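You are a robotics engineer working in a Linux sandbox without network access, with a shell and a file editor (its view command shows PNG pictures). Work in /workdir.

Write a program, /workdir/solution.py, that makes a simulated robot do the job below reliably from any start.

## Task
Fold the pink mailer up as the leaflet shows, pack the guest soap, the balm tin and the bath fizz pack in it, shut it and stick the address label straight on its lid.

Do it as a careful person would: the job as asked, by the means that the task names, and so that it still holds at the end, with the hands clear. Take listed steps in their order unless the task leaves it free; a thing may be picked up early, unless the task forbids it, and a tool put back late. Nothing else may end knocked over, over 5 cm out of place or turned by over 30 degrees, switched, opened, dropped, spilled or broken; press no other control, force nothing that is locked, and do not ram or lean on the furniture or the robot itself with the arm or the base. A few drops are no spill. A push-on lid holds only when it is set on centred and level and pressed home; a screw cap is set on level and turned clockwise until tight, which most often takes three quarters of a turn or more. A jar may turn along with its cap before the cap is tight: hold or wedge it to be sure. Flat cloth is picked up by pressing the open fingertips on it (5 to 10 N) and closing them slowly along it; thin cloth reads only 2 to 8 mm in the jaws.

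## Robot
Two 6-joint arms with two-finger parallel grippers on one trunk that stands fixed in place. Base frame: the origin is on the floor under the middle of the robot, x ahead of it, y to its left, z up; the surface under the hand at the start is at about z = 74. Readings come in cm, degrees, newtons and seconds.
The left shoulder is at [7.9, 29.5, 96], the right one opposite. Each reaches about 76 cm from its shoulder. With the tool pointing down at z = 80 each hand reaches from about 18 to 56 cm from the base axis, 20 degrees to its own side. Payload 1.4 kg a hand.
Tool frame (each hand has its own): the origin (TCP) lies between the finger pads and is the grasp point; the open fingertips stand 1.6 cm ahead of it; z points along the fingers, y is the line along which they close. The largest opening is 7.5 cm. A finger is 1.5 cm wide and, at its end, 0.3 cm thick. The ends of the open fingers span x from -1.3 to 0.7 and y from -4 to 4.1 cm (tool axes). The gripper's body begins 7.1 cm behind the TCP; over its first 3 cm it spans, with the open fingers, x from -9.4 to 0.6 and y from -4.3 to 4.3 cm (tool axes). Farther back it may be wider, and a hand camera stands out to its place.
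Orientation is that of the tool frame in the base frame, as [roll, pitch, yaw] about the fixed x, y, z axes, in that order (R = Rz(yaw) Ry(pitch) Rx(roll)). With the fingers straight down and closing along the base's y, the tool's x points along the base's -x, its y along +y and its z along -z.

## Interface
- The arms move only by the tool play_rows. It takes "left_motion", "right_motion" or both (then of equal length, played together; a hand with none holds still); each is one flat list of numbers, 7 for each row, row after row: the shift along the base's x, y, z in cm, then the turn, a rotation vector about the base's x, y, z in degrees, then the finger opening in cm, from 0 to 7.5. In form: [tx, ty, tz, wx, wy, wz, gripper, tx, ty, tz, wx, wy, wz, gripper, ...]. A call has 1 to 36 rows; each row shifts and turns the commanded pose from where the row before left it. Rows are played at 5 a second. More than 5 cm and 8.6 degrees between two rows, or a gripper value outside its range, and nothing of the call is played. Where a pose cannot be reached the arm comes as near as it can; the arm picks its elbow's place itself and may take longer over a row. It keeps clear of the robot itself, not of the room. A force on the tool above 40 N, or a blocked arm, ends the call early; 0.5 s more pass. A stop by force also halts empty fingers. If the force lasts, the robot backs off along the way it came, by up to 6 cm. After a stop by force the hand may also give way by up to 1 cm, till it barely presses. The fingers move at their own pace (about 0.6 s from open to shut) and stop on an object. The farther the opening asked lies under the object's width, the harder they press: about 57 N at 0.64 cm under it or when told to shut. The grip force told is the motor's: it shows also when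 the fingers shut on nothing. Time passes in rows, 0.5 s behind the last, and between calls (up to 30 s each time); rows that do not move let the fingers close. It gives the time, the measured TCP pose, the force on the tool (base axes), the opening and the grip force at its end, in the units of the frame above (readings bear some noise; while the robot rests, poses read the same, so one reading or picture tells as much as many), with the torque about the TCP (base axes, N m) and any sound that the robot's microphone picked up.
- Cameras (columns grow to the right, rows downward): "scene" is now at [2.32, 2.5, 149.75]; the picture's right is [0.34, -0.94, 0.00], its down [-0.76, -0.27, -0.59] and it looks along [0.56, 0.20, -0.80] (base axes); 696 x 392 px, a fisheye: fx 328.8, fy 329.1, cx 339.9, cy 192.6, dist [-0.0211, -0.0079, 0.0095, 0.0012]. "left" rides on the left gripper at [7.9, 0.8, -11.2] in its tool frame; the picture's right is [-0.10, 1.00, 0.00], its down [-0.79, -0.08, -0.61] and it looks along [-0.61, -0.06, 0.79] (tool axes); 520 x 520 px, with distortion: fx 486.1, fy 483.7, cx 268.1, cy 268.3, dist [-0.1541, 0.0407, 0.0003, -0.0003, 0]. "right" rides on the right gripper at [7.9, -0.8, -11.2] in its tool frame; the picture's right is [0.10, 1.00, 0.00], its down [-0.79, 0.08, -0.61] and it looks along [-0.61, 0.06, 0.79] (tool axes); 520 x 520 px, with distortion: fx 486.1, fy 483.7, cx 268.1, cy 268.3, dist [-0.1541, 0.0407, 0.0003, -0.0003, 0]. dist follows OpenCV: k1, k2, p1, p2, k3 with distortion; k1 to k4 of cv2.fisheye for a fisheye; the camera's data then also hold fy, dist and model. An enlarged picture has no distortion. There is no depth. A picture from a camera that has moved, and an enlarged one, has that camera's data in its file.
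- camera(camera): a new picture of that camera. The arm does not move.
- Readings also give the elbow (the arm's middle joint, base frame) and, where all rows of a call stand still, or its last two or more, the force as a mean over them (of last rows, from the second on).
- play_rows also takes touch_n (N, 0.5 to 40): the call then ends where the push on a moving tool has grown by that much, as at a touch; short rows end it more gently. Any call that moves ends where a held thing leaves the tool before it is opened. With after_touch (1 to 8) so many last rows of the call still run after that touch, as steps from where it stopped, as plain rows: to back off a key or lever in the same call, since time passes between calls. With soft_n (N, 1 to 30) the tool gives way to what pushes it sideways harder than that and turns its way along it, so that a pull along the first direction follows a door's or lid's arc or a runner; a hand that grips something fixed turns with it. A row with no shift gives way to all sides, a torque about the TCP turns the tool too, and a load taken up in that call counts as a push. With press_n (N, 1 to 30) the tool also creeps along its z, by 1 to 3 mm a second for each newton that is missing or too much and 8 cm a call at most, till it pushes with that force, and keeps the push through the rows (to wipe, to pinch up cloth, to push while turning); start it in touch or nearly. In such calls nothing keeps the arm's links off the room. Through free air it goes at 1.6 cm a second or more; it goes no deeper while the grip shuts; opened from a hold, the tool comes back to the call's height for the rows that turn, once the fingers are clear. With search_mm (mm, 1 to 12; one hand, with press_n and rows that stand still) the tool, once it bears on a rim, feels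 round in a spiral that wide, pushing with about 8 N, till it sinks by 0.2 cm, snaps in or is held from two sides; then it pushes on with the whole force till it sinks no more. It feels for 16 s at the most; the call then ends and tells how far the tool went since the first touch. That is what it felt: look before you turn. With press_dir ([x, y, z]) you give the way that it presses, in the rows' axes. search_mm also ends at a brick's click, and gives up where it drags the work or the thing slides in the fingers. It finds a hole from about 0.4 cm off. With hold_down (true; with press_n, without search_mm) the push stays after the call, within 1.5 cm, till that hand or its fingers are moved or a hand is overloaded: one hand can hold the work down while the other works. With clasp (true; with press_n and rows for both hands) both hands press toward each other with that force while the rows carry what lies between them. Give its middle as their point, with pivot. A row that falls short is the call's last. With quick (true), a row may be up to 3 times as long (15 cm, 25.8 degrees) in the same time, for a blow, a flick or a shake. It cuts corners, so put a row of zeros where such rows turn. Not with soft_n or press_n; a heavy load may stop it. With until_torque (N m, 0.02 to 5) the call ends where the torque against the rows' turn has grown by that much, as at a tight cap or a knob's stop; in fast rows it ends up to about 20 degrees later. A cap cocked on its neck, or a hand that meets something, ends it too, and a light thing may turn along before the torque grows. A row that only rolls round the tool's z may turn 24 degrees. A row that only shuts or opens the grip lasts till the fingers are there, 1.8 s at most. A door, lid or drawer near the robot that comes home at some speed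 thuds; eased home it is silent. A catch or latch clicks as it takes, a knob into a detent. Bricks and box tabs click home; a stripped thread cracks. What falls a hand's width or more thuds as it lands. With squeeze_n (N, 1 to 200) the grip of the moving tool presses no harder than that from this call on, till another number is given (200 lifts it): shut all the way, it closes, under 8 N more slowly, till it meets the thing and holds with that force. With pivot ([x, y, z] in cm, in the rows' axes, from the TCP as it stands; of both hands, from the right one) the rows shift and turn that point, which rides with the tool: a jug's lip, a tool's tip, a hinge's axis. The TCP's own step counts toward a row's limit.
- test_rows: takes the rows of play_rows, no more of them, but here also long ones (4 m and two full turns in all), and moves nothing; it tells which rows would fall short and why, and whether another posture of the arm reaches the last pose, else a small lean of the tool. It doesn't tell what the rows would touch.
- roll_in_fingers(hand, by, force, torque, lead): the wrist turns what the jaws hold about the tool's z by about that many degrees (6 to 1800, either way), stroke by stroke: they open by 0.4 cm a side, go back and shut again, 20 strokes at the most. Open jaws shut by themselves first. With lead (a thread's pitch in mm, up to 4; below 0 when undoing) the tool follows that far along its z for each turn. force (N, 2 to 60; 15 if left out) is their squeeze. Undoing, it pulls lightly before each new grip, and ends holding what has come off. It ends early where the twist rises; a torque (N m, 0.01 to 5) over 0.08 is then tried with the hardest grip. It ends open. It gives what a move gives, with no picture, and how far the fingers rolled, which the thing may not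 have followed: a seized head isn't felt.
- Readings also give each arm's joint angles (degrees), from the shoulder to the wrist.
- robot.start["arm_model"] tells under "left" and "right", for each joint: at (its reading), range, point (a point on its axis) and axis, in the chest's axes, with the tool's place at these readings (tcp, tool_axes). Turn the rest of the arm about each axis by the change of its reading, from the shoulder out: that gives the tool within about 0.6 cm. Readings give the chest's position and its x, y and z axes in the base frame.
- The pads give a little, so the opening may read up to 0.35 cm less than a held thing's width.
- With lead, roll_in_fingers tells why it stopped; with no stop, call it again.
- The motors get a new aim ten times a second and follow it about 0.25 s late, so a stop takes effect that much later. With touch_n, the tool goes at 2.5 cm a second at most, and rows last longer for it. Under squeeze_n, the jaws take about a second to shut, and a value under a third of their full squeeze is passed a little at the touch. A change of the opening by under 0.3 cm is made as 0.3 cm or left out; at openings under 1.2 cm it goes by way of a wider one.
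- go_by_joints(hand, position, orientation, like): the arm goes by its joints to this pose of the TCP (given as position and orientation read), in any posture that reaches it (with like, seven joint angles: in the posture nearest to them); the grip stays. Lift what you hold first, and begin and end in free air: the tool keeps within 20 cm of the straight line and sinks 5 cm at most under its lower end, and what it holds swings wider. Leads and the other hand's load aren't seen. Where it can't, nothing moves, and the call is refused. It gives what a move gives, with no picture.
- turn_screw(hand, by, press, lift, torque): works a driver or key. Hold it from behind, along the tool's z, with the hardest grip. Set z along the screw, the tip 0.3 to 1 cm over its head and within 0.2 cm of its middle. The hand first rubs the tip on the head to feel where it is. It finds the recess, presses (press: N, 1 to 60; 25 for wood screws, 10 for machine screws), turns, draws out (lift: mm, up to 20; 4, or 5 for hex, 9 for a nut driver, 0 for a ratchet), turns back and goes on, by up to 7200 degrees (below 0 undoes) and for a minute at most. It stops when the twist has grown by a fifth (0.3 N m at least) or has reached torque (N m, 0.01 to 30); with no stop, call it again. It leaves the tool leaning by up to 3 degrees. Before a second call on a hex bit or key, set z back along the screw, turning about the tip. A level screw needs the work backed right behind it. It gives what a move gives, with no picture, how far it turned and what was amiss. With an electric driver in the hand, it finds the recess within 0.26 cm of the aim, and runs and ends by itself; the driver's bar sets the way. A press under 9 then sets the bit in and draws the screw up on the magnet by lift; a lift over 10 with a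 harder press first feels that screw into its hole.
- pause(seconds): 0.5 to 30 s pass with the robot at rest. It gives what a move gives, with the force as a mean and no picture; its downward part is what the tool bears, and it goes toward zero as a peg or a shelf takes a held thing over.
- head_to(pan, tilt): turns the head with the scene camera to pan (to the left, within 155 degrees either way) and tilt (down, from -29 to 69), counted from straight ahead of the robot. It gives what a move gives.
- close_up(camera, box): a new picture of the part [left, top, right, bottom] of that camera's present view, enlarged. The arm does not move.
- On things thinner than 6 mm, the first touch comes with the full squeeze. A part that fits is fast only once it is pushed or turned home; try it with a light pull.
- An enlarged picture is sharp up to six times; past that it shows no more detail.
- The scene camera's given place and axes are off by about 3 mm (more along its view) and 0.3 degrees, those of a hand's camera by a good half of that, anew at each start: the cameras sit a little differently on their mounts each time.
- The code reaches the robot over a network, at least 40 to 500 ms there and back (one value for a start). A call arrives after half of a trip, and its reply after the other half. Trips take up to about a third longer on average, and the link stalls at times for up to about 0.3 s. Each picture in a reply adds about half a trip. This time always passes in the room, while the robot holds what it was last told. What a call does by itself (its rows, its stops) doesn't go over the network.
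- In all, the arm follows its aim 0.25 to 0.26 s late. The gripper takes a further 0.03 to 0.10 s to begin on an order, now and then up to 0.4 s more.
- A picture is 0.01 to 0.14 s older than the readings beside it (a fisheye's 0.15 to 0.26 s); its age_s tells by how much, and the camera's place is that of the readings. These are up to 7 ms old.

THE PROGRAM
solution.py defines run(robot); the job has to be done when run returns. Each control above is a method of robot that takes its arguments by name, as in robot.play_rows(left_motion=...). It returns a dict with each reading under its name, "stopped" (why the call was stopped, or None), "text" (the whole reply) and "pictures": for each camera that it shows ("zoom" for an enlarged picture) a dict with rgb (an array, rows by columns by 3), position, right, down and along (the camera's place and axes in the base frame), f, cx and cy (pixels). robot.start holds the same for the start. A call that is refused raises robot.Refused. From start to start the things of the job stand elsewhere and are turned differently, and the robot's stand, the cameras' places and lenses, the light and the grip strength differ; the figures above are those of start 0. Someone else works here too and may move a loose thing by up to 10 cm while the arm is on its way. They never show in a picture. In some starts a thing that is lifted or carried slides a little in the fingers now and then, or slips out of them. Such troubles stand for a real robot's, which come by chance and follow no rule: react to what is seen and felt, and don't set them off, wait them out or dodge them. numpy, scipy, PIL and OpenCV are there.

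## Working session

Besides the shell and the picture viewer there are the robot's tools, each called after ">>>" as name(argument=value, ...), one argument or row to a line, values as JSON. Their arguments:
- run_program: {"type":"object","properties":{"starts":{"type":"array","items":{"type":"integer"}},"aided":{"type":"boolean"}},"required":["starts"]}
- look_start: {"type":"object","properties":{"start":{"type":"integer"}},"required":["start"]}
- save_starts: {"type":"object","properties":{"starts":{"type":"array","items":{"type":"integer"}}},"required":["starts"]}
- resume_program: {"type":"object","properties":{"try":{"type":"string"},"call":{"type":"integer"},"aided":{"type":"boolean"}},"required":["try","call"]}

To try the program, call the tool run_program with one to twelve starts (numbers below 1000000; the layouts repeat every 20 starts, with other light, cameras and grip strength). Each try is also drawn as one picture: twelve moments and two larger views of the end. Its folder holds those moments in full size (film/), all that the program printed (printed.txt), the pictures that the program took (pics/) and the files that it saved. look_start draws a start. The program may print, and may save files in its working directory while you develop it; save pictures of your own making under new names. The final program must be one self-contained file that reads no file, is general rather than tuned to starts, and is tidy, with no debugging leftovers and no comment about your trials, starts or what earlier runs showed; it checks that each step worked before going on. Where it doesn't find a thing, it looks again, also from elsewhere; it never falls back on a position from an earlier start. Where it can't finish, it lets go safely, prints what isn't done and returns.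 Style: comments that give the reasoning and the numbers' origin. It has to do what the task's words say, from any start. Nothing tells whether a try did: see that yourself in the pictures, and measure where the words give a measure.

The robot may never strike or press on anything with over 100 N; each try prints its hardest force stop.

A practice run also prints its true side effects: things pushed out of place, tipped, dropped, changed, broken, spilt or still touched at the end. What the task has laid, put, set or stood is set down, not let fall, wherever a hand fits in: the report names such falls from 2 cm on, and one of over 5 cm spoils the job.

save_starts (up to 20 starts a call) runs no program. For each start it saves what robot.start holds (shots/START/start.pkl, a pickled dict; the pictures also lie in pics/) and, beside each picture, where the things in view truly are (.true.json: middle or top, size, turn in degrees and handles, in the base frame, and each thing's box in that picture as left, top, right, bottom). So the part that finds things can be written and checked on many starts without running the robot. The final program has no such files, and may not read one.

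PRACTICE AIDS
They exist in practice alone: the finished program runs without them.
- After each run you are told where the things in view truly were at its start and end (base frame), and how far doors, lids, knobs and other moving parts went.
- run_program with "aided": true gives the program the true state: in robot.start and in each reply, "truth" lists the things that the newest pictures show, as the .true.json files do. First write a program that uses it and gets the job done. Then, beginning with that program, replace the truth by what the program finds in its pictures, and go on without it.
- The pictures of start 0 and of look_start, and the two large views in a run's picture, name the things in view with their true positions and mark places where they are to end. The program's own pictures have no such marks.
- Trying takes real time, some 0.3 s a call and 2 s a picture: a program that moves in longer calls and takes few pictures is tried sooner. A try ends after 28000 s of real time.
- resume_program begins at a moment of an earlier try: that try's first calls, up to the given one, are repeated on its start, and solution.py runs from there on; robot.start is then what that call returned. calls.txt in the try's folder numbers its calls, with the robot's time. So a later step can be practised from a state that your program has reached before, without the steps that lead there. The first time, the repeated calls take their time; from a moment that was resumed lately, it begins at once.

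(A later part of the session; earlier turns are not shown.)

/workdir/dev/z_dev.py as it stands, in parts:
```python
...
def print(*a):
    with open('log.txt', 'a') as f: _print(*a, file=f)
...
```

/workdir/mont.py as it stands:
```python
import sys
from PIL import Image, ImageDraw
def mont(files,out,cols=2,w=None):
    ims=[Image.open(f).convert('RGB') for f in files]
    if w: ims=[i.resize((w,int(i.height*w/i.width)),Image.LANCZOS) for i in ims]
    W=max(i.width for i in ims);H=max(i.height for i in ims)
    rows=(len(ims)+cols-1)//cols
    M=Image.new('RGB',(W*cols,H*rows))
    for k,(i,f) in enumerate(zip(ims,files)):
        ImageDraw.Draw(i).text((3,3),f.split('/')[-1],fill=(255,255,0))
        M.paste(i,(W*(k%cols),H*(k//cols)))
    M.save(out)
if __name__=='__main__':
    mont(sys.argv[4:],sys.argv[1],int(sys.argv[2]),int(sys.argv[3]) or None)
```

View /workdir/runs/124_start49/film.png

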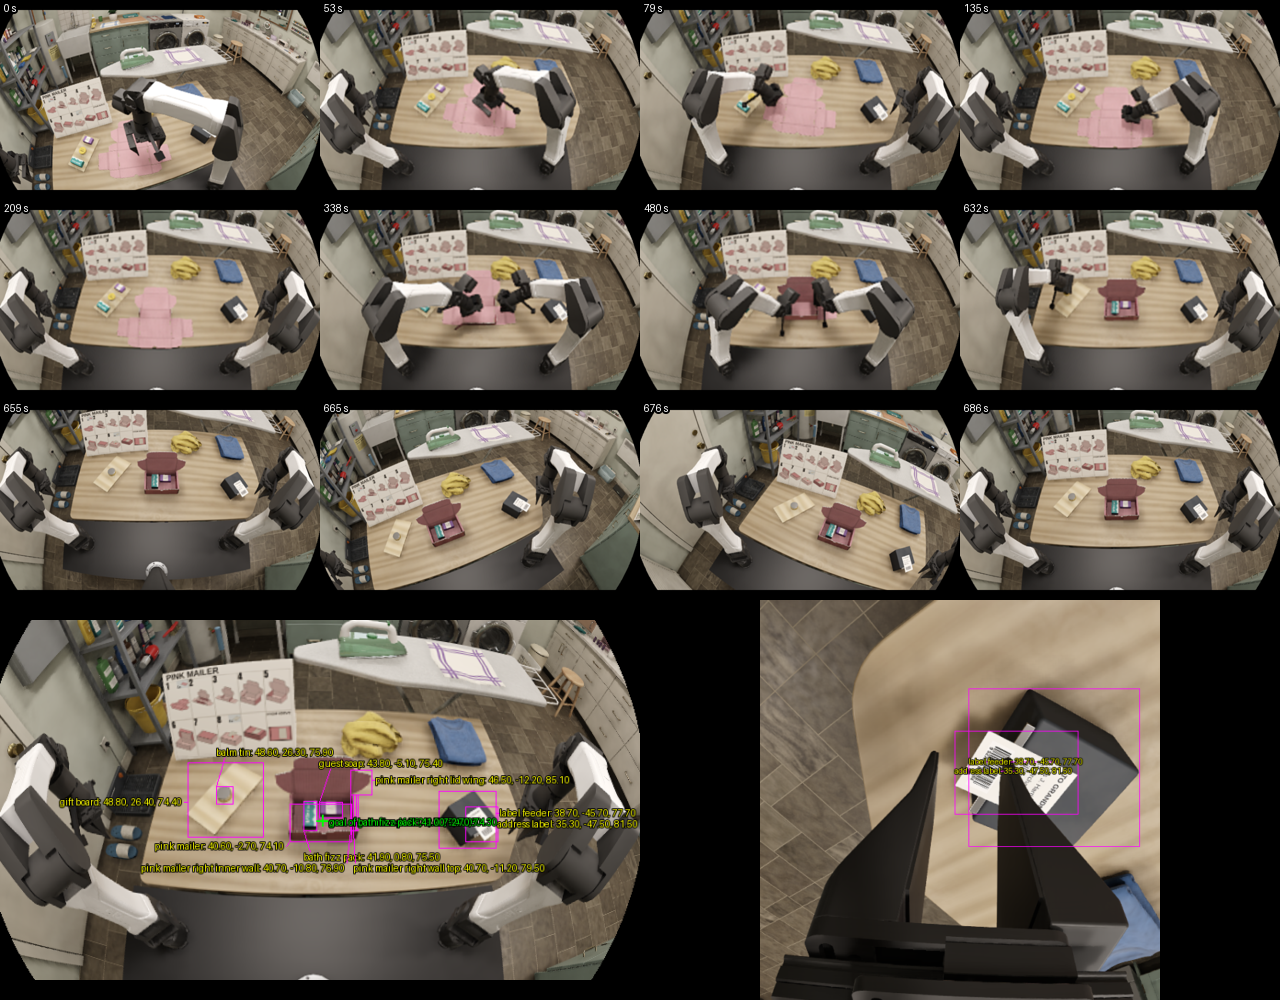

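```bash
cd /workdir && sed -n 268,312p runs/124_start49/calls.txt | tr '\n' ';'; ls runs/124_start49/pics/*.png | tail -42 | head -22 | xargs -n1 basename | tr '\n' ' '; cd runs/124_start49/pics && python3 /workdir/mont.py /tmp/m.png 3 460 321_zoom.png 324_left.png 336_zoom.png 338_left.png 351_zoom.png 350_zoom.png
```

```text
268 577.8 s play_rows;269 579.2 s play_rows;270 583.4 s play_rows;271 583.6 s close_up;272 584.2 s camera;273 587.7 s play_rows;274 590.5 s play_rows;275 594.8 s play_rows;276 595.0 s close_up;277 595.7 s close_up;278 596.1 s close_up;279 599.6 s play_rows;280 599.9 s camera;281 601.4 s play_rows;282 603.5 s play_rows;283 607.0 s play_rows;284 608.4 s play_rows;285 610.7 s play_rows;286 611.6 s go_by_joints;287 612.5 s go_by_joints;288 613.6 s play_rows;289 615.8 s play_rows;290 618.5 s play_rows;291 618.8 s close_up;292 619.5 s close_up;293 623.3 s play_rows;294 623.5 s camera;295 625.0 s play_rows;296 627.2 s play_rows;297 631.0 s play_rows;298 632.3 s play_rows;299 635.9 s play_rows;300 636.8 s go_by_joints;301 637.8 s go_by_joints;302 638.9 s play_rows;303 641.0 s play_rows;304 644.0 s play_rows;305 644.1 s close_up;306 644.8 s close_up;307 645.2 s camera;308 646.8 s head_to;309 648.0 s pause;310 648.2 s camera;311 650.1 s head_to;312 651.4 s pause;261_zoom.png 285_zoom.png 288_zoom.png 289_zoom.png 292_left.png 298_zoom.png 299_left.png 303_zoom.png 304_zoom.png 305_zoom.png 308_left.png 314_zoom.png 315_left.png 319_zoom.png 320_zoom.png 321_zoom.png 324_left.png 335_zoom.png 336_zoom.png 338_left.png 350_zoom.png 351_zoom.png # Notes (dev)
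```

View /tmp/m.png

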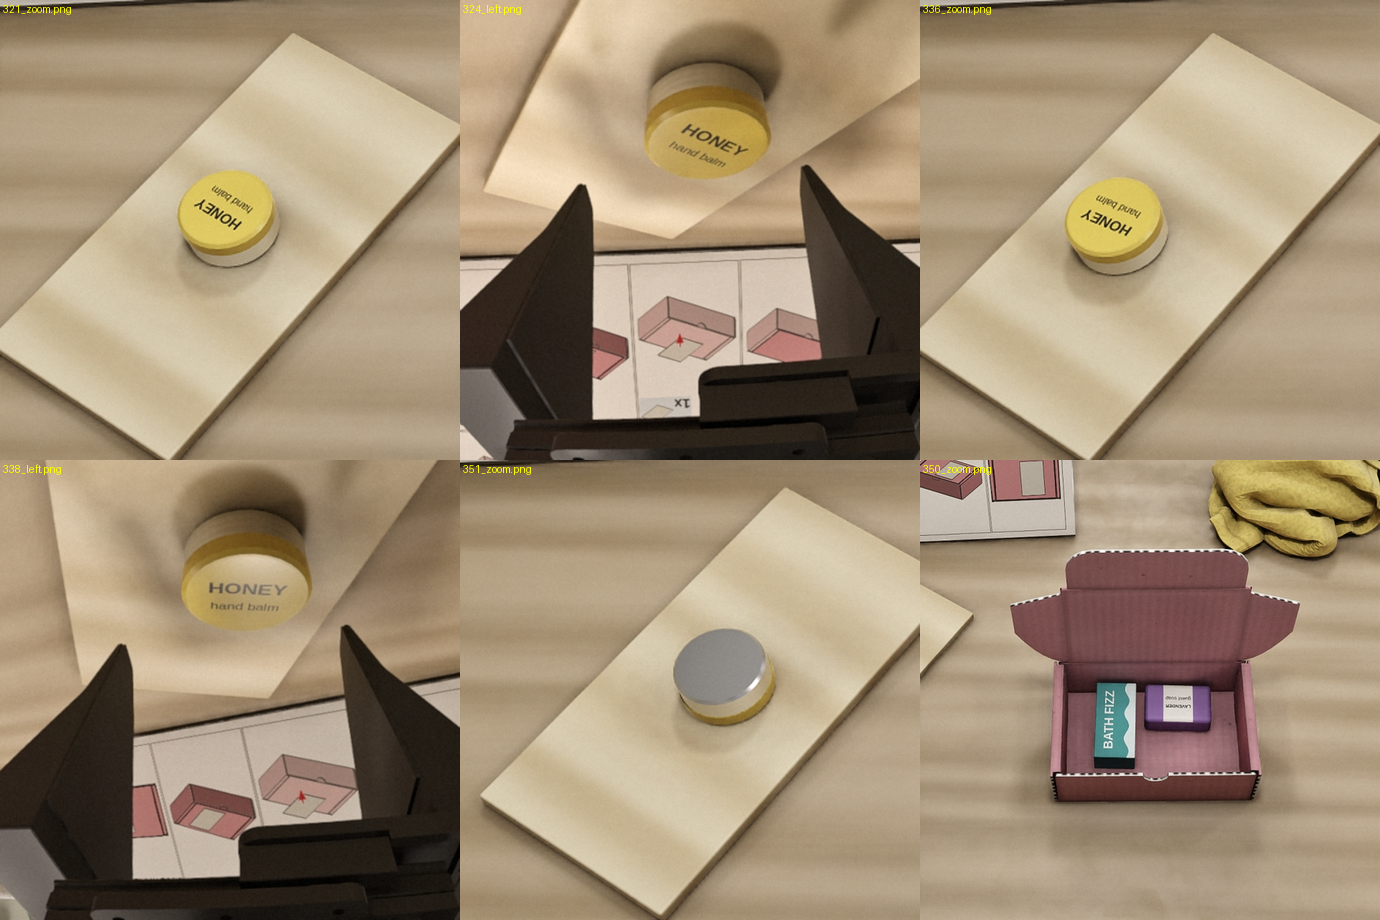

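```bash
cd /workdir && cat > /tmp/probe.py <<'EOF'
import numpy as np
def show(r, tag):
    print(tag, r['time'], r['left_position'], r['left_orientation'], 'w', r['left_width'], 'gf', r['left_gripper_force'], r['left_wrist_force'], r['stopped'])
def truth(r):
    for t in r.get('truth', []):
        if 'balm' in str(t.get('name')): print('   ', t)
def run(robot):
    show(robot.start, 'start')
    truth(robot.camera(camera='left'))
    robot.close_up(camera='scene', box=[205, 150, 285, 230])
    for k in range(6):
        r = robot.play_rows(left_motion=[0, 0, 0.6, 0, 0, 0, 0] * 2)
        show(r, 'lift')
        truth(robot.camera(camera='left'))
    raise SystemError('probe only')
EOF
cp /tmp/probe.py solution.py
```

```text
(no output)
```

>>> resume_program(
  try="124_start49",
  call=297,
  aided=true,
)

```text
start 49: the program crashed; ended at 640 s after 14 calls; force stops 0; side effects: gift balm is still touched; picture: runs/125_start49/film.png
truly, at the start (base frame, cm): pink mailer middle [37.9, -1.9, 74.1], turned -98.0 degrees; guest soap middle [55.3, 22.2, 75.9], turned 57.0 degrees; pink mailer inside top [38.3, -2.0, 74.3], turned -98.0 degrees; balm tin middle [48.8, 26.4, 75.8], turned 57.0 degrees; bath fizz pack middle [42.2, 30.6, 76.0], turned 57.0 degrees; address label middle [35.3, -47.5, 81.5], turned -62.0 degrees; pink mailer right front ear middle [28.3, -11.7, 74.1], turned to -0.0 degrees (shut 90.0, open 0.0); pink mailer front wall middle [29.7, -0.8, 74.1], turned to 0.0 degrees (shut 90.0, open 0.0); pink mailer right outer wall middle [36.3, -13.3, 74.1], turned to -0.0 degrees (shut 90.0, open 0.0); pink mailer right wall top middle [35.9, -16.3, 74.1], turned to 0.0 degrees (shut 90.0, open 0.0); pink mailer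 right inner wall middle [35.5, -19.2, 74.1], turned to 0.0 degrees (shut 90.0, open 0.0); pink mailer right back ear middle [44.5, -13.9, 74.1], turned to 0.0 degrees (shut 90.0, open 0.0); pink mailer left front ear middle [31.3, 10.1, 74.1], turned to -0.0 degrees (shut 90.0, open 0.0); pink mailer back wall middle [46.1, -3.1, 74.1], turned to -0.0 degrees (shut 90.0, open 0.0); pink mailer left outer wall middle [39.5, 9.5, 74.1], turned to -0.0 degrees (shut 90.0, open 0.0); pink mailer left wall top middle [39.9, 12.4, 74.1], turned to 0.0 degrees (shut 90.0, open 0.0)
truly, at the end (base frame, cm): pink mailer middle [40.6, -2.7, 74.1], turned -90.0 degrees; guest soap middle [43.8, -5.1, 75.4], turned 88.0 degrees; pink mailer inside top [41.0, -2.7, 74.3], turned -90.0 degrees; balm tin middle [47.0, 28.1, 80.0], turned 65.0 degrees; bath fizz pack middle [41.9, 0.8, 75.5], turned -1.0 degrees; address label middle [35.3, -47.5, 81.5], turned -62.0 degrees; gift board middle [48.8, 26.4, 74.4], turned 57.0 degrees; pink mailer left lid wing middle [46.4, 7.0, 85.1], turned to 0.0 degrees (shut 90.0, open 0.0); pink mailer left wall top middle [40.6, 5.9, 79.5], turned to 82.1 degrees (shut 90.0, open 0.0); pink mailer left inner wall middle [40.6, 5.5, 76.9], turned to 97.0 degrees (shut 90.0, open 0.0); label feeder middle [38.7, -45.7, 77.7], turned -62.0 degrees; mailer leaflet middle [74.2, 26.7, 87.3], turned -87.0 degrees; pink mailer back wall middle [46.3, -2.6, 76.8], turned to 89.3 degrees (shut 90.0, open 0.0); pink mailer lid middle [46.4, -2.6, 84.9], turned to -0.1 degrees (shut 90.0, open 0.0); pink mailer tuck flap middle [46.5, -2.6, 92.7], turned to -0.0 degrees (shut 90.0, open 0.0); pink mailer front wall middle [35.0, -2.7, 76.8], turned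 to 90.5 degrees (shut 90.0, open 0.0)
truly, parts that move: pink mailer right front ear turns from 90 (shut) to 0 (open) degrees: -0 at the start, -62.8 to 167 on the way, 89.5 at the end; pink mailer front wall turns from 90 (shut) to 0 (open) degrees: 0 at the start, 0 to 156 on the way, 90.5 at the end; pink mailer right outer wall turns from 90 (shut) to 0 (open) degrees: -0 at the start, -0.2 to 90.5 on the way, 89.5 at the end; pink mailer right wall top turns from 90 (shut) to 0 (open) degrees: 0 at the start, 0 to 99.1 on the way, 81.6 at the end; pink mailer right inner wall turns from 90 (shut) to 0 (open) degrees: 0 at the start, 0 to 109.2 on the way, 97.6 at the end; pink mailer right back ear turns from 90 (shut) to 0 (open) degrees: 0 at the start, 0 to 172 on the way, 89.5 at the end; pink mailer left front ear turns from 90 (shut) to 0 (open) degrees: -0 at the start, -62.8 to 167.7 on the way, 89.5 at the end; pink mailer back wall turns from 90 (shut) to 0 (open) degrees: -0 at the start, -0 to 89.3 on the way, 89.3 at the end
start 631.0 [48.09, 28.28, 75.91] [-179.9, 24.3, 165.4] w 4.58 gf 12.4 [-1.6, -1.2, 3.4] None
    {'name': 'balm tin', 'centre': [48.3, 28.0, 75.9], 'size': [4.7, 4.7, 2.1], 'yaw': 65.0, 'tilt': 0, 'foot_top_z': [74.8, 76.9]}
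lift 632.8 [48.08, 28.28, 75.92] [-179.9, 24.3, 165.4] w 4.58 gf 12.2 [2.6, 0.1, -2.3] None
    {'name': 'balm tin', 'centre': [48.3, 28.0, 75.9], 'size': [4.7, 4.7, 2.1], 'yaw': 65.0, 'tilt': 0, 'foot_top_z': [74.8, 76.9]}
lift 634.3 [47.41, 28.3, 76.04] [-179.5, 22.8, 165.6] w 4.58 gf 11.9 [3.4, -2.0, -5.5] None
    {'name': 'balm tin', 'centre': [47.6, 28.1, 75.9], 'size': [4.7, 4.7, 2.1], 'yaw': 65.0, 'tilt': 2, 'foot_top_z': [74.8, 77.0]}
lift 635.7 [46.8, 28.3, 76.79] [-179.2, 21.6, 165.7] w 4.58 gf 11.7 [-0.5, -2.3, -5.2] None
    {'name': 'balm tin', 'centre': [46.8, 28.1, 76.6], 'size': [4.7, 4.7, 2.1], 'yaw': 65.0, 'tilt': 3, 'foot_top_z': [75.4, 77.8]}
lift 637.1 [46.95, 28.32, 77.97] [-179.2, 21.7, 165.7] w 4.58 gf 12.1 [-1.1, -1.8, -5.0] None
    {'name': 'balm tin', 'centre': [46.9, 28.1, 77.8], 'size': [4.7, 4.7, 2.1], 'yaw': 65.0, 'tilt': 3, 'foot_top_z': [76.6, 79.0]}
lift 638.5 [46.96, 28.3, 79.21] [-179.2, 21.7, 165.7] w 4.58 gf 11.8 [-0.5, -0.2, -4.8] None
    {'name': 'balm tin', 'centre': [47.0, 28.1, 79.0], 'size': [4.7, 4.7, 2.1], 'yaw': 65.0, 'tilt': 3, 'foot_top_z': [77.8, 80.2]}
lift 640.0 [46.96, 28.31, 80.23] [-179.2, 21.6, 165.7] w 4.58 gf 12.0 [-0.1, -0.8, -4.7] None
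    {'name': 'balm tin', 'centre': [47.0, 28.1, 80.0], 'size': [4.7, 4.7, 2.1], 'yaw': 65.0, 'tilt': 3, 'foot_top_z': [78.8, 81.2]}
Traceback (most recent call last):
  File "solution.py", line 15, in run
    raise SystemError('probe only')
SystemError: probe only
```

```bash
cd /workdir && cat > solution.py <<'EOF'
import numpy as np
def show(r, tag):
    print(tag, r['time'], r['left_position'], r['left_orientation'], 'w', r['left_width'], 'gf', r['left_gripper_force'], r['left_wrist_force'], r['stopped'], [l for l in r['text'].splitlines() if l.startswith('heard')])
def truth(r):
    for t in r.get('truth', []):
        if 'balm' in str(t.get('name')): print('   ', t['centre'], t['yaw'], t['tilt'])
def run(robot):
    show(robot.start, 'start')
    truth(robot.camera(camera='left'))
    for k in range(8):
        r = robot.play_rows(left_motion=[0, -0.5*(k>2), 0.7*(k<4), 0, 0, 0, 0] * 2)
        show(r, 'lift')
        truth(robot.camera(camera='left'))
    raise SystemError('probe only')
EOF
```

```text
(no output)
```

>>> resume_program(
  try="124_start49",
  call=298,
  aided=true,
)

```text
start 49: the program crashed; ended at 644 s after 17 calls; force stops 0; side effects: gift balm is still touched; picture: runs/126_start49/film.png
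truly, at the start (base frame, cm): pink mailer middle [37.9, -1.9, 74.1], turned -98.0 degrees; guest soap middle [55.3, 22.2, 75.9], turned 57.0 degrees; pink mailer inside top [38.3, -2.0, 74.3], turned -98.0 degrees; balm tin middle [48.8, 26.4, 75.8], turned 57.0 degrees; bath fizz pack middle [42.2, 30.6, 76.0], turned 57.0 degrees; address label middle [35.3, -47.5, 81.5], turned -62.0 degrees; pink mailer right front ear middle [28.3, -11.7, 74.1], turned to -0.0 degrees (shut 90.0, open 0.0); pink mailer front wall middle [29.7, -0.8, 74.1], turned to 0.0 degrees (shut 90.0, open 0.0); pink mailer right outer wall middle [36.3, -13.3, 74.1], turned to -0.0 degrees (shut 90.0, open 0.0); pink mailer right wall top middle [35.9, -16.3, 74.1], turned to 0.0 degrees (shut 90.0, open 0.0); pink mailer right inner wall middle [35.5, -19.2, 74.1], turned to 0.0 degrees (shut 90.0, open 0.0); pink mailer right back ear middle [44.5, -13.9, 74.1], turned to 0.0 degrees (shut 90.0, open 0.0); pink mailer left front ear middle [31.3, 10.1, 74.1], turned to -0.0 degrees (shut 90.0, open 0.0); pink mailer back wall middle [46.1, -3.1, 74.1], turned to -0.0 degrees (shut 90.0, open 0.0); pink mailer left outer wall middle [39.5, 9.5, 74.1], turned to -0.0 degrees (shut 90.0, open 0.0); pink mailer left wall top middle [39.9, 12.4, 74.1], turned to 0.0 degrees (shut 90.0, open 0.0)
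truly, at the end (base frame, cm): pink mailer middle [40.6, -2.7, 74.1], turned -90.0 degrees; guest soap middle [43.8, -5.1, 75.4], turned 88.0 degrees; pink mailer inside top [41.0, -2.7, 74.3], turned -90.0 degrees; balm tin middle [48.8, 22.7, 86.2], turned 66.0 degrees; bath fizz pack middle [41.9, 0.8, 75.5], turned -1.0 degrees; address label middle [35.3, -47.5, 81.5], turned -62.0 degrees; gift board middle [48.8, 26.4, 74.4], turned 57.0 degrees; pink mailer left lid wing middle [46.4, 7.0, 85.1], turned to 0.0 degrees (shut 90.0, open 0.0); pink mailer left wall top middle [40.6, 5.9, 79.5], turned to 82.1 degrees (shut 90.0, open 0.0); pink mailer left inner wall middle [40.6, 5.5, 76.9], turned to 97.0 degrees (shut 90.0, open 0.0); label feeder middle [38.7, -45.7, 77.7], turned -62.0 degrees; mailer leaflet middle [74.2, 26.7, 87.3], turned -87.0 degrees; pink mailer lid middle [46.4, -2.6, 84.9], turned to -0.1 degrees (shut 90.0, open 0.0); pink mailer tuck flap middle [46.5, -2.6, 92.7], turned to -0.0 degrees (shut 90.0, open 0.0); pink mailer back wall middle [46.3, -2.6, 76.8], turned to 89.3 degrees (shut 90.0, open 0.0); pink mailer front wall middle [35.0, -2.7, 76.8], turned to 90.5 degrees (shut 90.0, open 0.0)
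truly, parts that move: pink mailer right front ear turns from 90 (shut) to 0 (open) degrees: -0 at the start, -0 to -0 on the way, -0 at the end; pink mailer front wall turns from 90 (shut) to 0 (open) degrees: 0 at the start, 0 to 90.5 on the way, 90.5 at the end; pink mailer right outer wall turns from 90 (shut) to 0 (open) degrees: -0 at the start, -0 to -0 on the way, -0 at the end; pink mailer right wall top turns from 90 (shut) to 0 (open) degrees: 0 at the start, 0 to 0 on the way, 0 at the end; pink mailer right inner wall turns from 90 (shut) to 0 (open) degrees: 0 at the start, 0 to 0 on the way, 0 at the end; pink mailer right back ear turns from 90 (shut) to 0 (open) degrees: 0 at the start, 0 to 0 on the way, 0 at the end; pink mailer left front ear turns from 90 (shut) to 0 (open) degrees: -0 at the start, -0 to -0 on the way, -0 at the end; pink mailer back wall turns from 90 (shut) to 0 (open) degrees: -0 at the start, -0 to 89.3 on the way, 89.3 at the end
start 632.3 [48.92, 27.92, 80.64] [179.7, 26.0, 165.6] w 4.58 gf 12.0 [-0.8, 1.0, -4.3] None []
    [48.8, 27.8, 80.5] 66.0 1
lift 633.8 [48.31, 27.9, 81.65] [180.0, 25.0, 165.8] w 4.58 gf 12.2 [-1.1, 2.6, -5.9] None []
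    [48.5, 27.8, 81.6] 66.0 1
lift 635.2 [48.61, 27.85, 83.12] [179.9, 25.2, 165.7] w 4.58 gf 11.9 [-0.4, 1.4, -5.9] None []
    [48.7, 27.8, 83.0] 66.0 1
lift 636.7 [48.74, 27.87, 84.52] [179.9, 25.3, 165.7] w 4.58 gf 12.0 [-0.2, 0.5, -4.6] None []
    [48.8, 27.8, 84.4] 66.0 1
lift 638.1 [48.77, 26.83, 85.84] [-180.0, 25.2, 165.5] w 4.58 gf 11.3 [-0.4, 2.1, -5.1] None []
    [48.8, 26.8, 85.7] 66.0 1
lift 639.6 [48.46, 25.85, 85.79] [180.0, 24.6, 165.5] w 4.58 gf 11.6 [0.7, 1.3, -5.4] None []
    [48.6, 25.8, 85.7] 66.0 0
lift 641.0 [48.52, 24.88, 85.94] [179.9, 24.8, 165.5] w 4.58 gf 12.1 [-1.1, 1.4, -4.6] None []
    [48.7, 24.8, 85.8] 66.0 1
lift 642.4 [48.55, 23.84, 86.08] [179.9, 25.0, 165.5] w 4.58 gf 12.2 [-1.8, 1.3, -3.6] None []
    [48.7, 23.7, 86.0] 66.0 1
lift 643.8 [48.61, 22.92, 86.24] [179.8, 25.3, 165.4] w 4.58 gf 12.1 [-2.7, 2.4, -4.2] None []
    [48.8, 22.7, 86.2] 66.0 1
Traceback (most recent call last):
  File "solution.py", line 14, in run
    raise SystemError('probe only')
SystemError: probe only
```

```bash
cd /workdir && cat > solution.py <<'EOF'
def run(robot):
    print(robot.start['text'][:900])
    for t in robot.camera(camera='scene').get('truth', []):
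        if 'balm' in str(t.get('name')): print('   ', t['centre'], t['yaw'], t['tilt'])
    raise SystemError('probe only')
EOF
ls -a runs/124_start49 runs/124_start49/film; cat runs/124_start49/pics/324_left.json
```

```text
runs/124_start49:
.
..
calls.txt
film
film.png
pics
printed.txt
solution.py

runs/124_start49/film:
.
..
00_0s.png
01_53s.png
02_79s.png
03_135s.png
04_209s.png
05_338s.png
06_480s.png
07_632s.png
08_655s.png
09_665s.png
10_676s.png
11_686s.png
{"position": [36.44, 24.67, 86.35], "right": [-0.0486, 0.9954, 0.0822], "down": [0.4701, -0.0499, 0.8813], "along": [0.8813, 0.0815, -0.4655], "f": 486.1, "cx": 268.1, "cy": 268.3, "fy": 483.7, "dist": [-0.1541, 0.0407, 0.0003, -0.0003, 0], "model": "radial", "age_s": 0.031}
```

>>> resume_program(
  try="124_start49",
  call=299,
  aided=true,
)

```text
start 49: the program crashed; ended at 638 s after 1 calls; force stops 0; side effects: gift balm is still touched; picture: runs/127_start49/film.png
truly, at the start (base frame, cm): pink mailer middle [37.9, -1.9, 74.1], turned -98.0 degrees; guest soap middle [55.3, 22.2, 75.9], turned 57.0 degrees; pink mailer inside top [38.3, -2.0, 74.3], turned -98.0 degrees; balm tin middle [48.8, 26.4, 75.8], turned 57.0 degrees; bath fizz pack middle [42.2, 30.6, 76.0], turned 57.0 degrees; address label middle [35.3, -47.5, 81.5], turned -62.0 degrees; pink mailer right front ear middle [28.3, -11.7, 74.1], turned to -0.0 degrees (shut 90.0, open 0.0); pink mailer front wall middle [29.7, -0.8, 74.1], turned to 0.0 degrees (shut 90.0, open 0.0); pink mailer right outer wall middle [36.3, -13.3, 74.1], turned to -0.0 degrees (shut 90.0, open 0.0); pink mailer right wall top middle [35.9, -16.3, 74.1], turned to 0.0 degrees (shut 90.0, open 0.0); pink mailer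 right inner wall middle [35.5, -19.2, 74.1], turned to 0.0 degrees (shut 90.0, open 0.0); pink mailer right back ear middle [44.5, -13.9, 74.1], turned to 0.0 degrees (shut 90.0, open 0.0); pink mailer left front ear middle [31.3, 10.1, 74.1], turned to -0.0 degrees (shut 90.0, open 0.0); pink mailer back wall middle [46.1, -3.1, 74.1], turned to -0.0 degrees (shut 90.0, open 0.0); pink mailer left outer wall middle [39.5, 9.5, 74.1], turned to -0.0 degrees (shut 90.0, open 0.0); pink mailer left wall top middle [39.9, 12.4, 74.1], turned to 0.0 degrees (shut 90.0, open 0.0)
truly, at the end (base frame, cm): pink mailer middle [40.6, -2.7, 74.1], turned -90.0 degrees; pink mailer inside top [41.0, -2.7, 74.3], turned -90.0 degrees; balm tin middle [39.1, -5.0, 82.1], turned 80.0 degrees; bath fizz pack middle [41.9, 0.8, 75.5], turned -1.0 degrees; address label middle [35.3, -47.5, 81.5], turned -62.0 degrees; pink mailer right wall top middle [40.7, -11.2, 79.5], turned to 81.6 degrees (shut 90.0, open 0.0); pink mailer front wall middle [35.0, -2.7, 76.8], turned to 90.5 degrees (shut 90.0, open 0.0); pink mailer right inner wall middle [40.7, -10.8, 76.9], turned to 97.6 degrees (shut 90.0, open 0.0); pink mailer back wall middle [46.3, -2.6, 76.8], turned to 89.3 degrees (shut 90.0, open 0.0); pink mailer right lid wing middle [46.5, -12.2, 85.1], turned to 0.0 degrees (shut 90.0, open 0.0); pink mailer left wall top middle [40.6, 5.9, 79.5], turned to 82.1 degrees (shut 90.0, open 0.0); label feeder middle [38.7, -45.7, 77.7], turned -62.0 degrees; gift board middle [48.8, 26.4, 74.4], turned 57.0 degrees; yellow t-shirt middle [72.0, -19.6, 76.8], its own corners (two of the hem, then the upper outer ends) [[65.7, -17.8, 74.2], [68.6, -26.5, 74.2], [71.6, -29.2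, 74.1], [67.6, -11.4, 74.1]], the middle of its top edge [82.0, -21.7, 74.2], 20% lying open
truly, parts that move: pink mailer right front ear turns from 90 (shut) to 0 (open) degrees: -0 at the start, -0 to -0 on the way, -0 at the end; pink mailer front wall turns from 90 (shut) to 0 (open) degrees: 0 at the start, 0 to 90.5 on the way, 90.5 at the end; pink mailer right outer wall turns from 90 (shut) to 0 (open) degrees: -0 at the start, -0 to -0 on the way, -0 at the end; pink mailer right wall top turns from 90 (shut) to 0 (open) degrees: 0 at the start, 0 to 81.6 on the way, 81.6 at the end; pink mailer right inner wall turns from 90 (shut) to 0 (open) degrees: 0 at the start, 0 to 97.6 on the way, 97.6 at the end; pink mailer right back ear turns from 90 (shut) to 0 (open) degrees: 0 at the start, 0 to 0 on the way, 0 at the end; pink mailer left front ear turns from 90 (shut) to 0 (open) degrees: -0 at the start, -0 to -0 on the way, -0 at the end; pink mailer back wall turns from 90 (shut) to 0 (open) degrees: -0 at the start, -0 to 89.3 on the way, 89.3 at the end
time: 637.1
left_position: [39.17, -4.33, 82.54]
left_orientation: [176.0, 25.5, 177.4]
left_wrist_force: [-6.0, 7.9, 0.4]
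left_wrist_torque: [0.07, 0.17, -0.11]
left_width: 4.58
left_gripper_force: 12.0
left_joint angles: [49.7, 44.7, 0.0, 78.1, 42.3, 111.2, 45.2]
left_elbow: [19.32, 14.31, 114.81]
right_position: [24.13, -46.05, 97.48]
right_orientation: [-177.6, 0.5, 140.6]
right_wrist_force: [-6.6, 2.7, -3.4]
right_wrist_torque: [0.02, -0.11, 0.1]
right_width: 2.56
right_gripper_force: 0.0
right_joint angles: [-39.7, 2.6, 0.0, 103.1, 73.8, 92.4, -0.3]
right_elbow: [8.5, -32.01, 122.4]
left joints allow a turn about the tool's z of: [170.0, -70.0]
chest position: [0.01, 0.0, 96.0]
chest axes: [[1.0, 0.0, 0.0], [0.0, 1.0, 0.0], [0.0, 0.0, 1.0]]
head pan, tilt: [-0.1, 57.9]
    [39.1, -5.0, 82.1] 80.0 1
Traceback (most recent call last):
  File "solution.py", line 5, in run
    raise SystemError('probe only')
SystemError: probe only
```

```bash
cd /workdir && cp solution_clean_1.py solution.py; grep -n go_by runs/124_start47/calls.txt | head -20; sed -n 165,275p runs/124_start47/calls.txt | awk '{printf "%s:%s:%s ", $1,$2,substr($4,1,2)}'; echo; ls runs/124_start47/pics/*.png | xargs -n1 basename | sed 's/.png//' | tr '\n' ' ' | cut -c1-1300
```

```text
205:205 442.0 s go_by_joints
206:206 442.9 s go_by_joints
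236:236 501.6 s go_by_joints
237:237 502.4 s go_by_joints
245:245 516.9 s go_by_joints
246:246 517.7 s go_by_joints
165:350.3:pl 166:350.4:cl 167:355.8:pl 168:355.9:cl 169:359.1:pl 170:366.6:pl 171:368.4:pl 172:370.8:pl 173:376.4:pl 174:376.5:cl 175:392.3:pl 176:392.4:cl 177:394.7:pl 178:396.5:pl 179:400.1:pl 180:402.9:pl 181:403.0:cl 182:403.6:cl 183:408.7:pl 184:409.9:pl 185:411.5:pl 186:412.7:pl 187:413.6:pl 188:414.6:pl 189:416.1:pl 190:417.1:pl 191:418.2:pl 192:419.7:pl 193:420.9:pl 194:422.2:pl 195:424.4:pl 196:426.3:pl 197:428.3:pl 198:430.1:pl 199:431.5:pl 200:433.7:pl 201:435.5:pl 202:437.5:pl 203:439.9:pl 204:441.2:pl 205:442.0:go 206:442.9:go 207:445.1:pl 208:448.7:pl 209:448.8:cl 210:454.1:pl 211:454.9:pl 212:455.9:pl 213:456.9:pl 214:458.1:pl 215:459.1:pl 216:461.5:pl 217:463.3:pl 218:465.3:pl 219:467.1:pl 220:468.7:pl 221:470.9:pl 222:472.7:pl 223:474.5:pl 224:476.5:pl 225:480.4:pl 226:480.5:cl 227:484.8:pl 228:486.4:pl 229:488.0:pl 230:489.4:pl 231:489.5:cl 232:492.0:pl 233:495.6:pl 234:495.8:cl 235:500.8:pl 236:501.6:go 237:502.4:go 238:504.4:pl 239:507.6:pl 240:507.8:cl 241:508.8:cl 242:513.6:pl 243:514.8:pl 244:516.1:pl 245:516.9:go 246:517.7:go 247:519.9:pl 248:523.1:pl 249:523.2:cl 250:524.3:cl 251:529.0:pl 252:530.2:pl 253:531.8:pl 254:533.2:pl 255:534.0:pl 256:535.0:pl 257:536.5:pl 258:537.5:pl 259:538.5:pl 260:539.5:pl 261:540.5:pl 262:541.6:pl 263:543.8:pl 264:545.6:pl 265:547.6:pl 266:549.4:pl 267:550.8:pl 268:553.6:pl 269:555.8:pl 270:559.3:pl 271:559.4:cl 272:562.6:pl 273:565.8:pl 274:565.9:cl 275:571.1:pl 
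000_left 000_right 000_scene 005_scene 006_zoom 009_left 011_left 014_left 016_left 019_left 021_left 025_right 028_right 030_right 033_right 035_right 038_scene 039_zoom 040_scene 041_zoom 042_scene 043_zoom 044_scene 045_zoom 046_scene 047_zoom 048_zoom 051_zoom 061_zoom 064_zoom 088_zoom 090_zoom 114_zoom 117_zoom 124_zoom 126_zoom 133_zoom 136_zoom 159_zoom 161_zoom 175_zoom 177_zoom 184_zoom 187_zoom 200_zoom 202_zoom 209_zoom 212_zoom 217_zoom 218_zoom 247_zoom 265_zoom 271_zoom 274_zoom 280_zoom 281_zoom 290_zoom 291_zoom 313_zoom 316_zoom 319_zoom 323_zoom 325_zoom 326_zoom 345_zoom 346_zoom 364_zoom 365_zoom 381_zoom 385_zoom 387_zoom 391_zoom 392_zoom 410_zoom 411_zoom 427_zoom 428_zoom 446_zoom 449_zoom 452_zoom 456_zoom 457_zoom 473_zoom 474_zoom 492_zoom 493_zoom 510_zoom 513_zoom 
```

View /workdir/runs/124_start47/film.png

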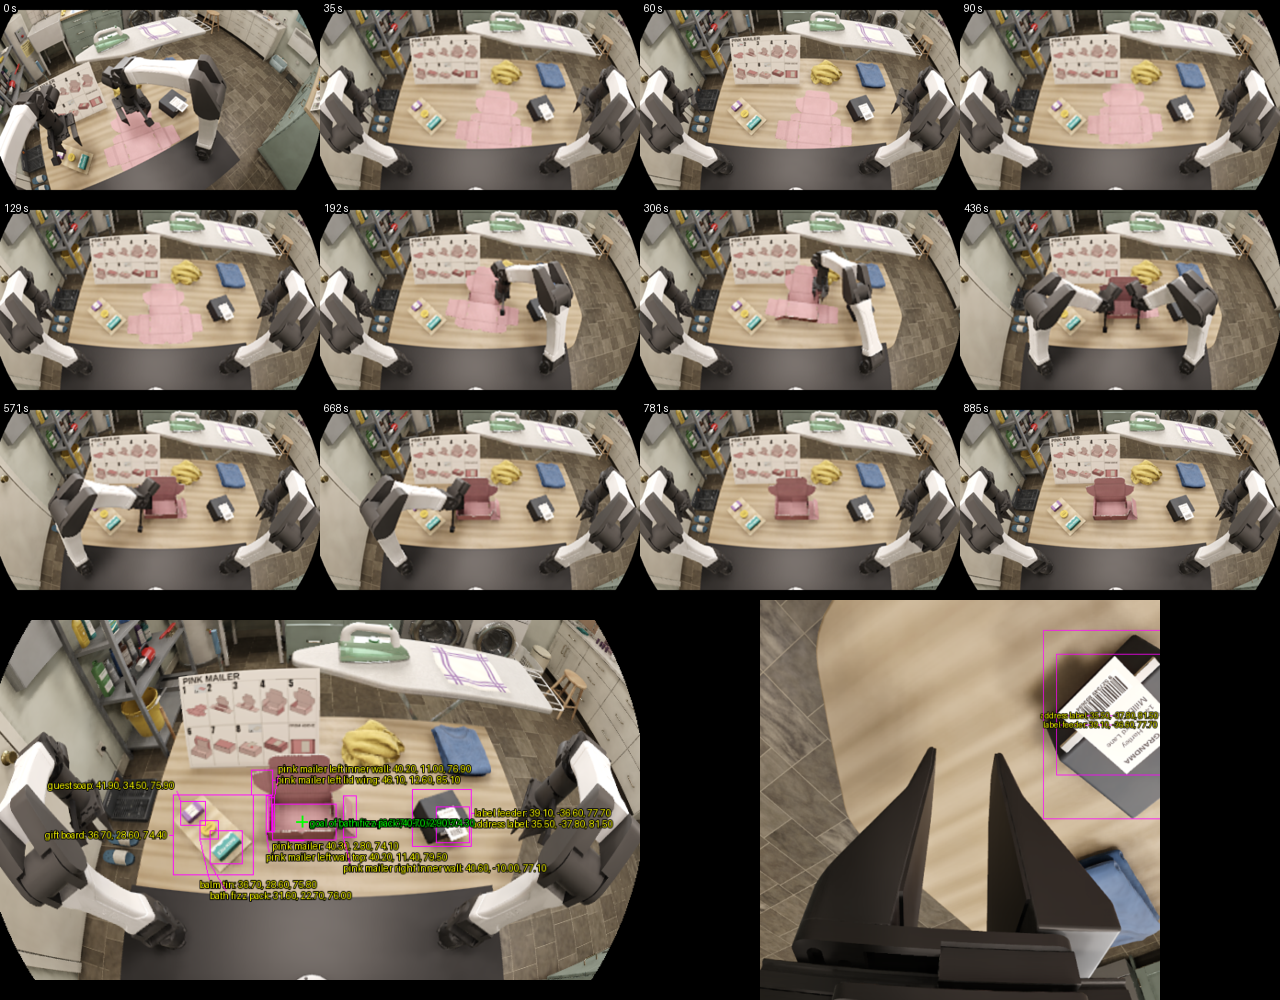

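```bash
cd /workdir/runs/124_start47/pics && python3 /workdir/mont.py /tmp/m.png 3 470 218_zoom.png 247_zoom.png 265_zoom.png 271_zoom.png 274_zoom.png 280_zoom.png 290_zoom.png 313_zoom.png 316_zoom.png
```

```text
(no output)
```

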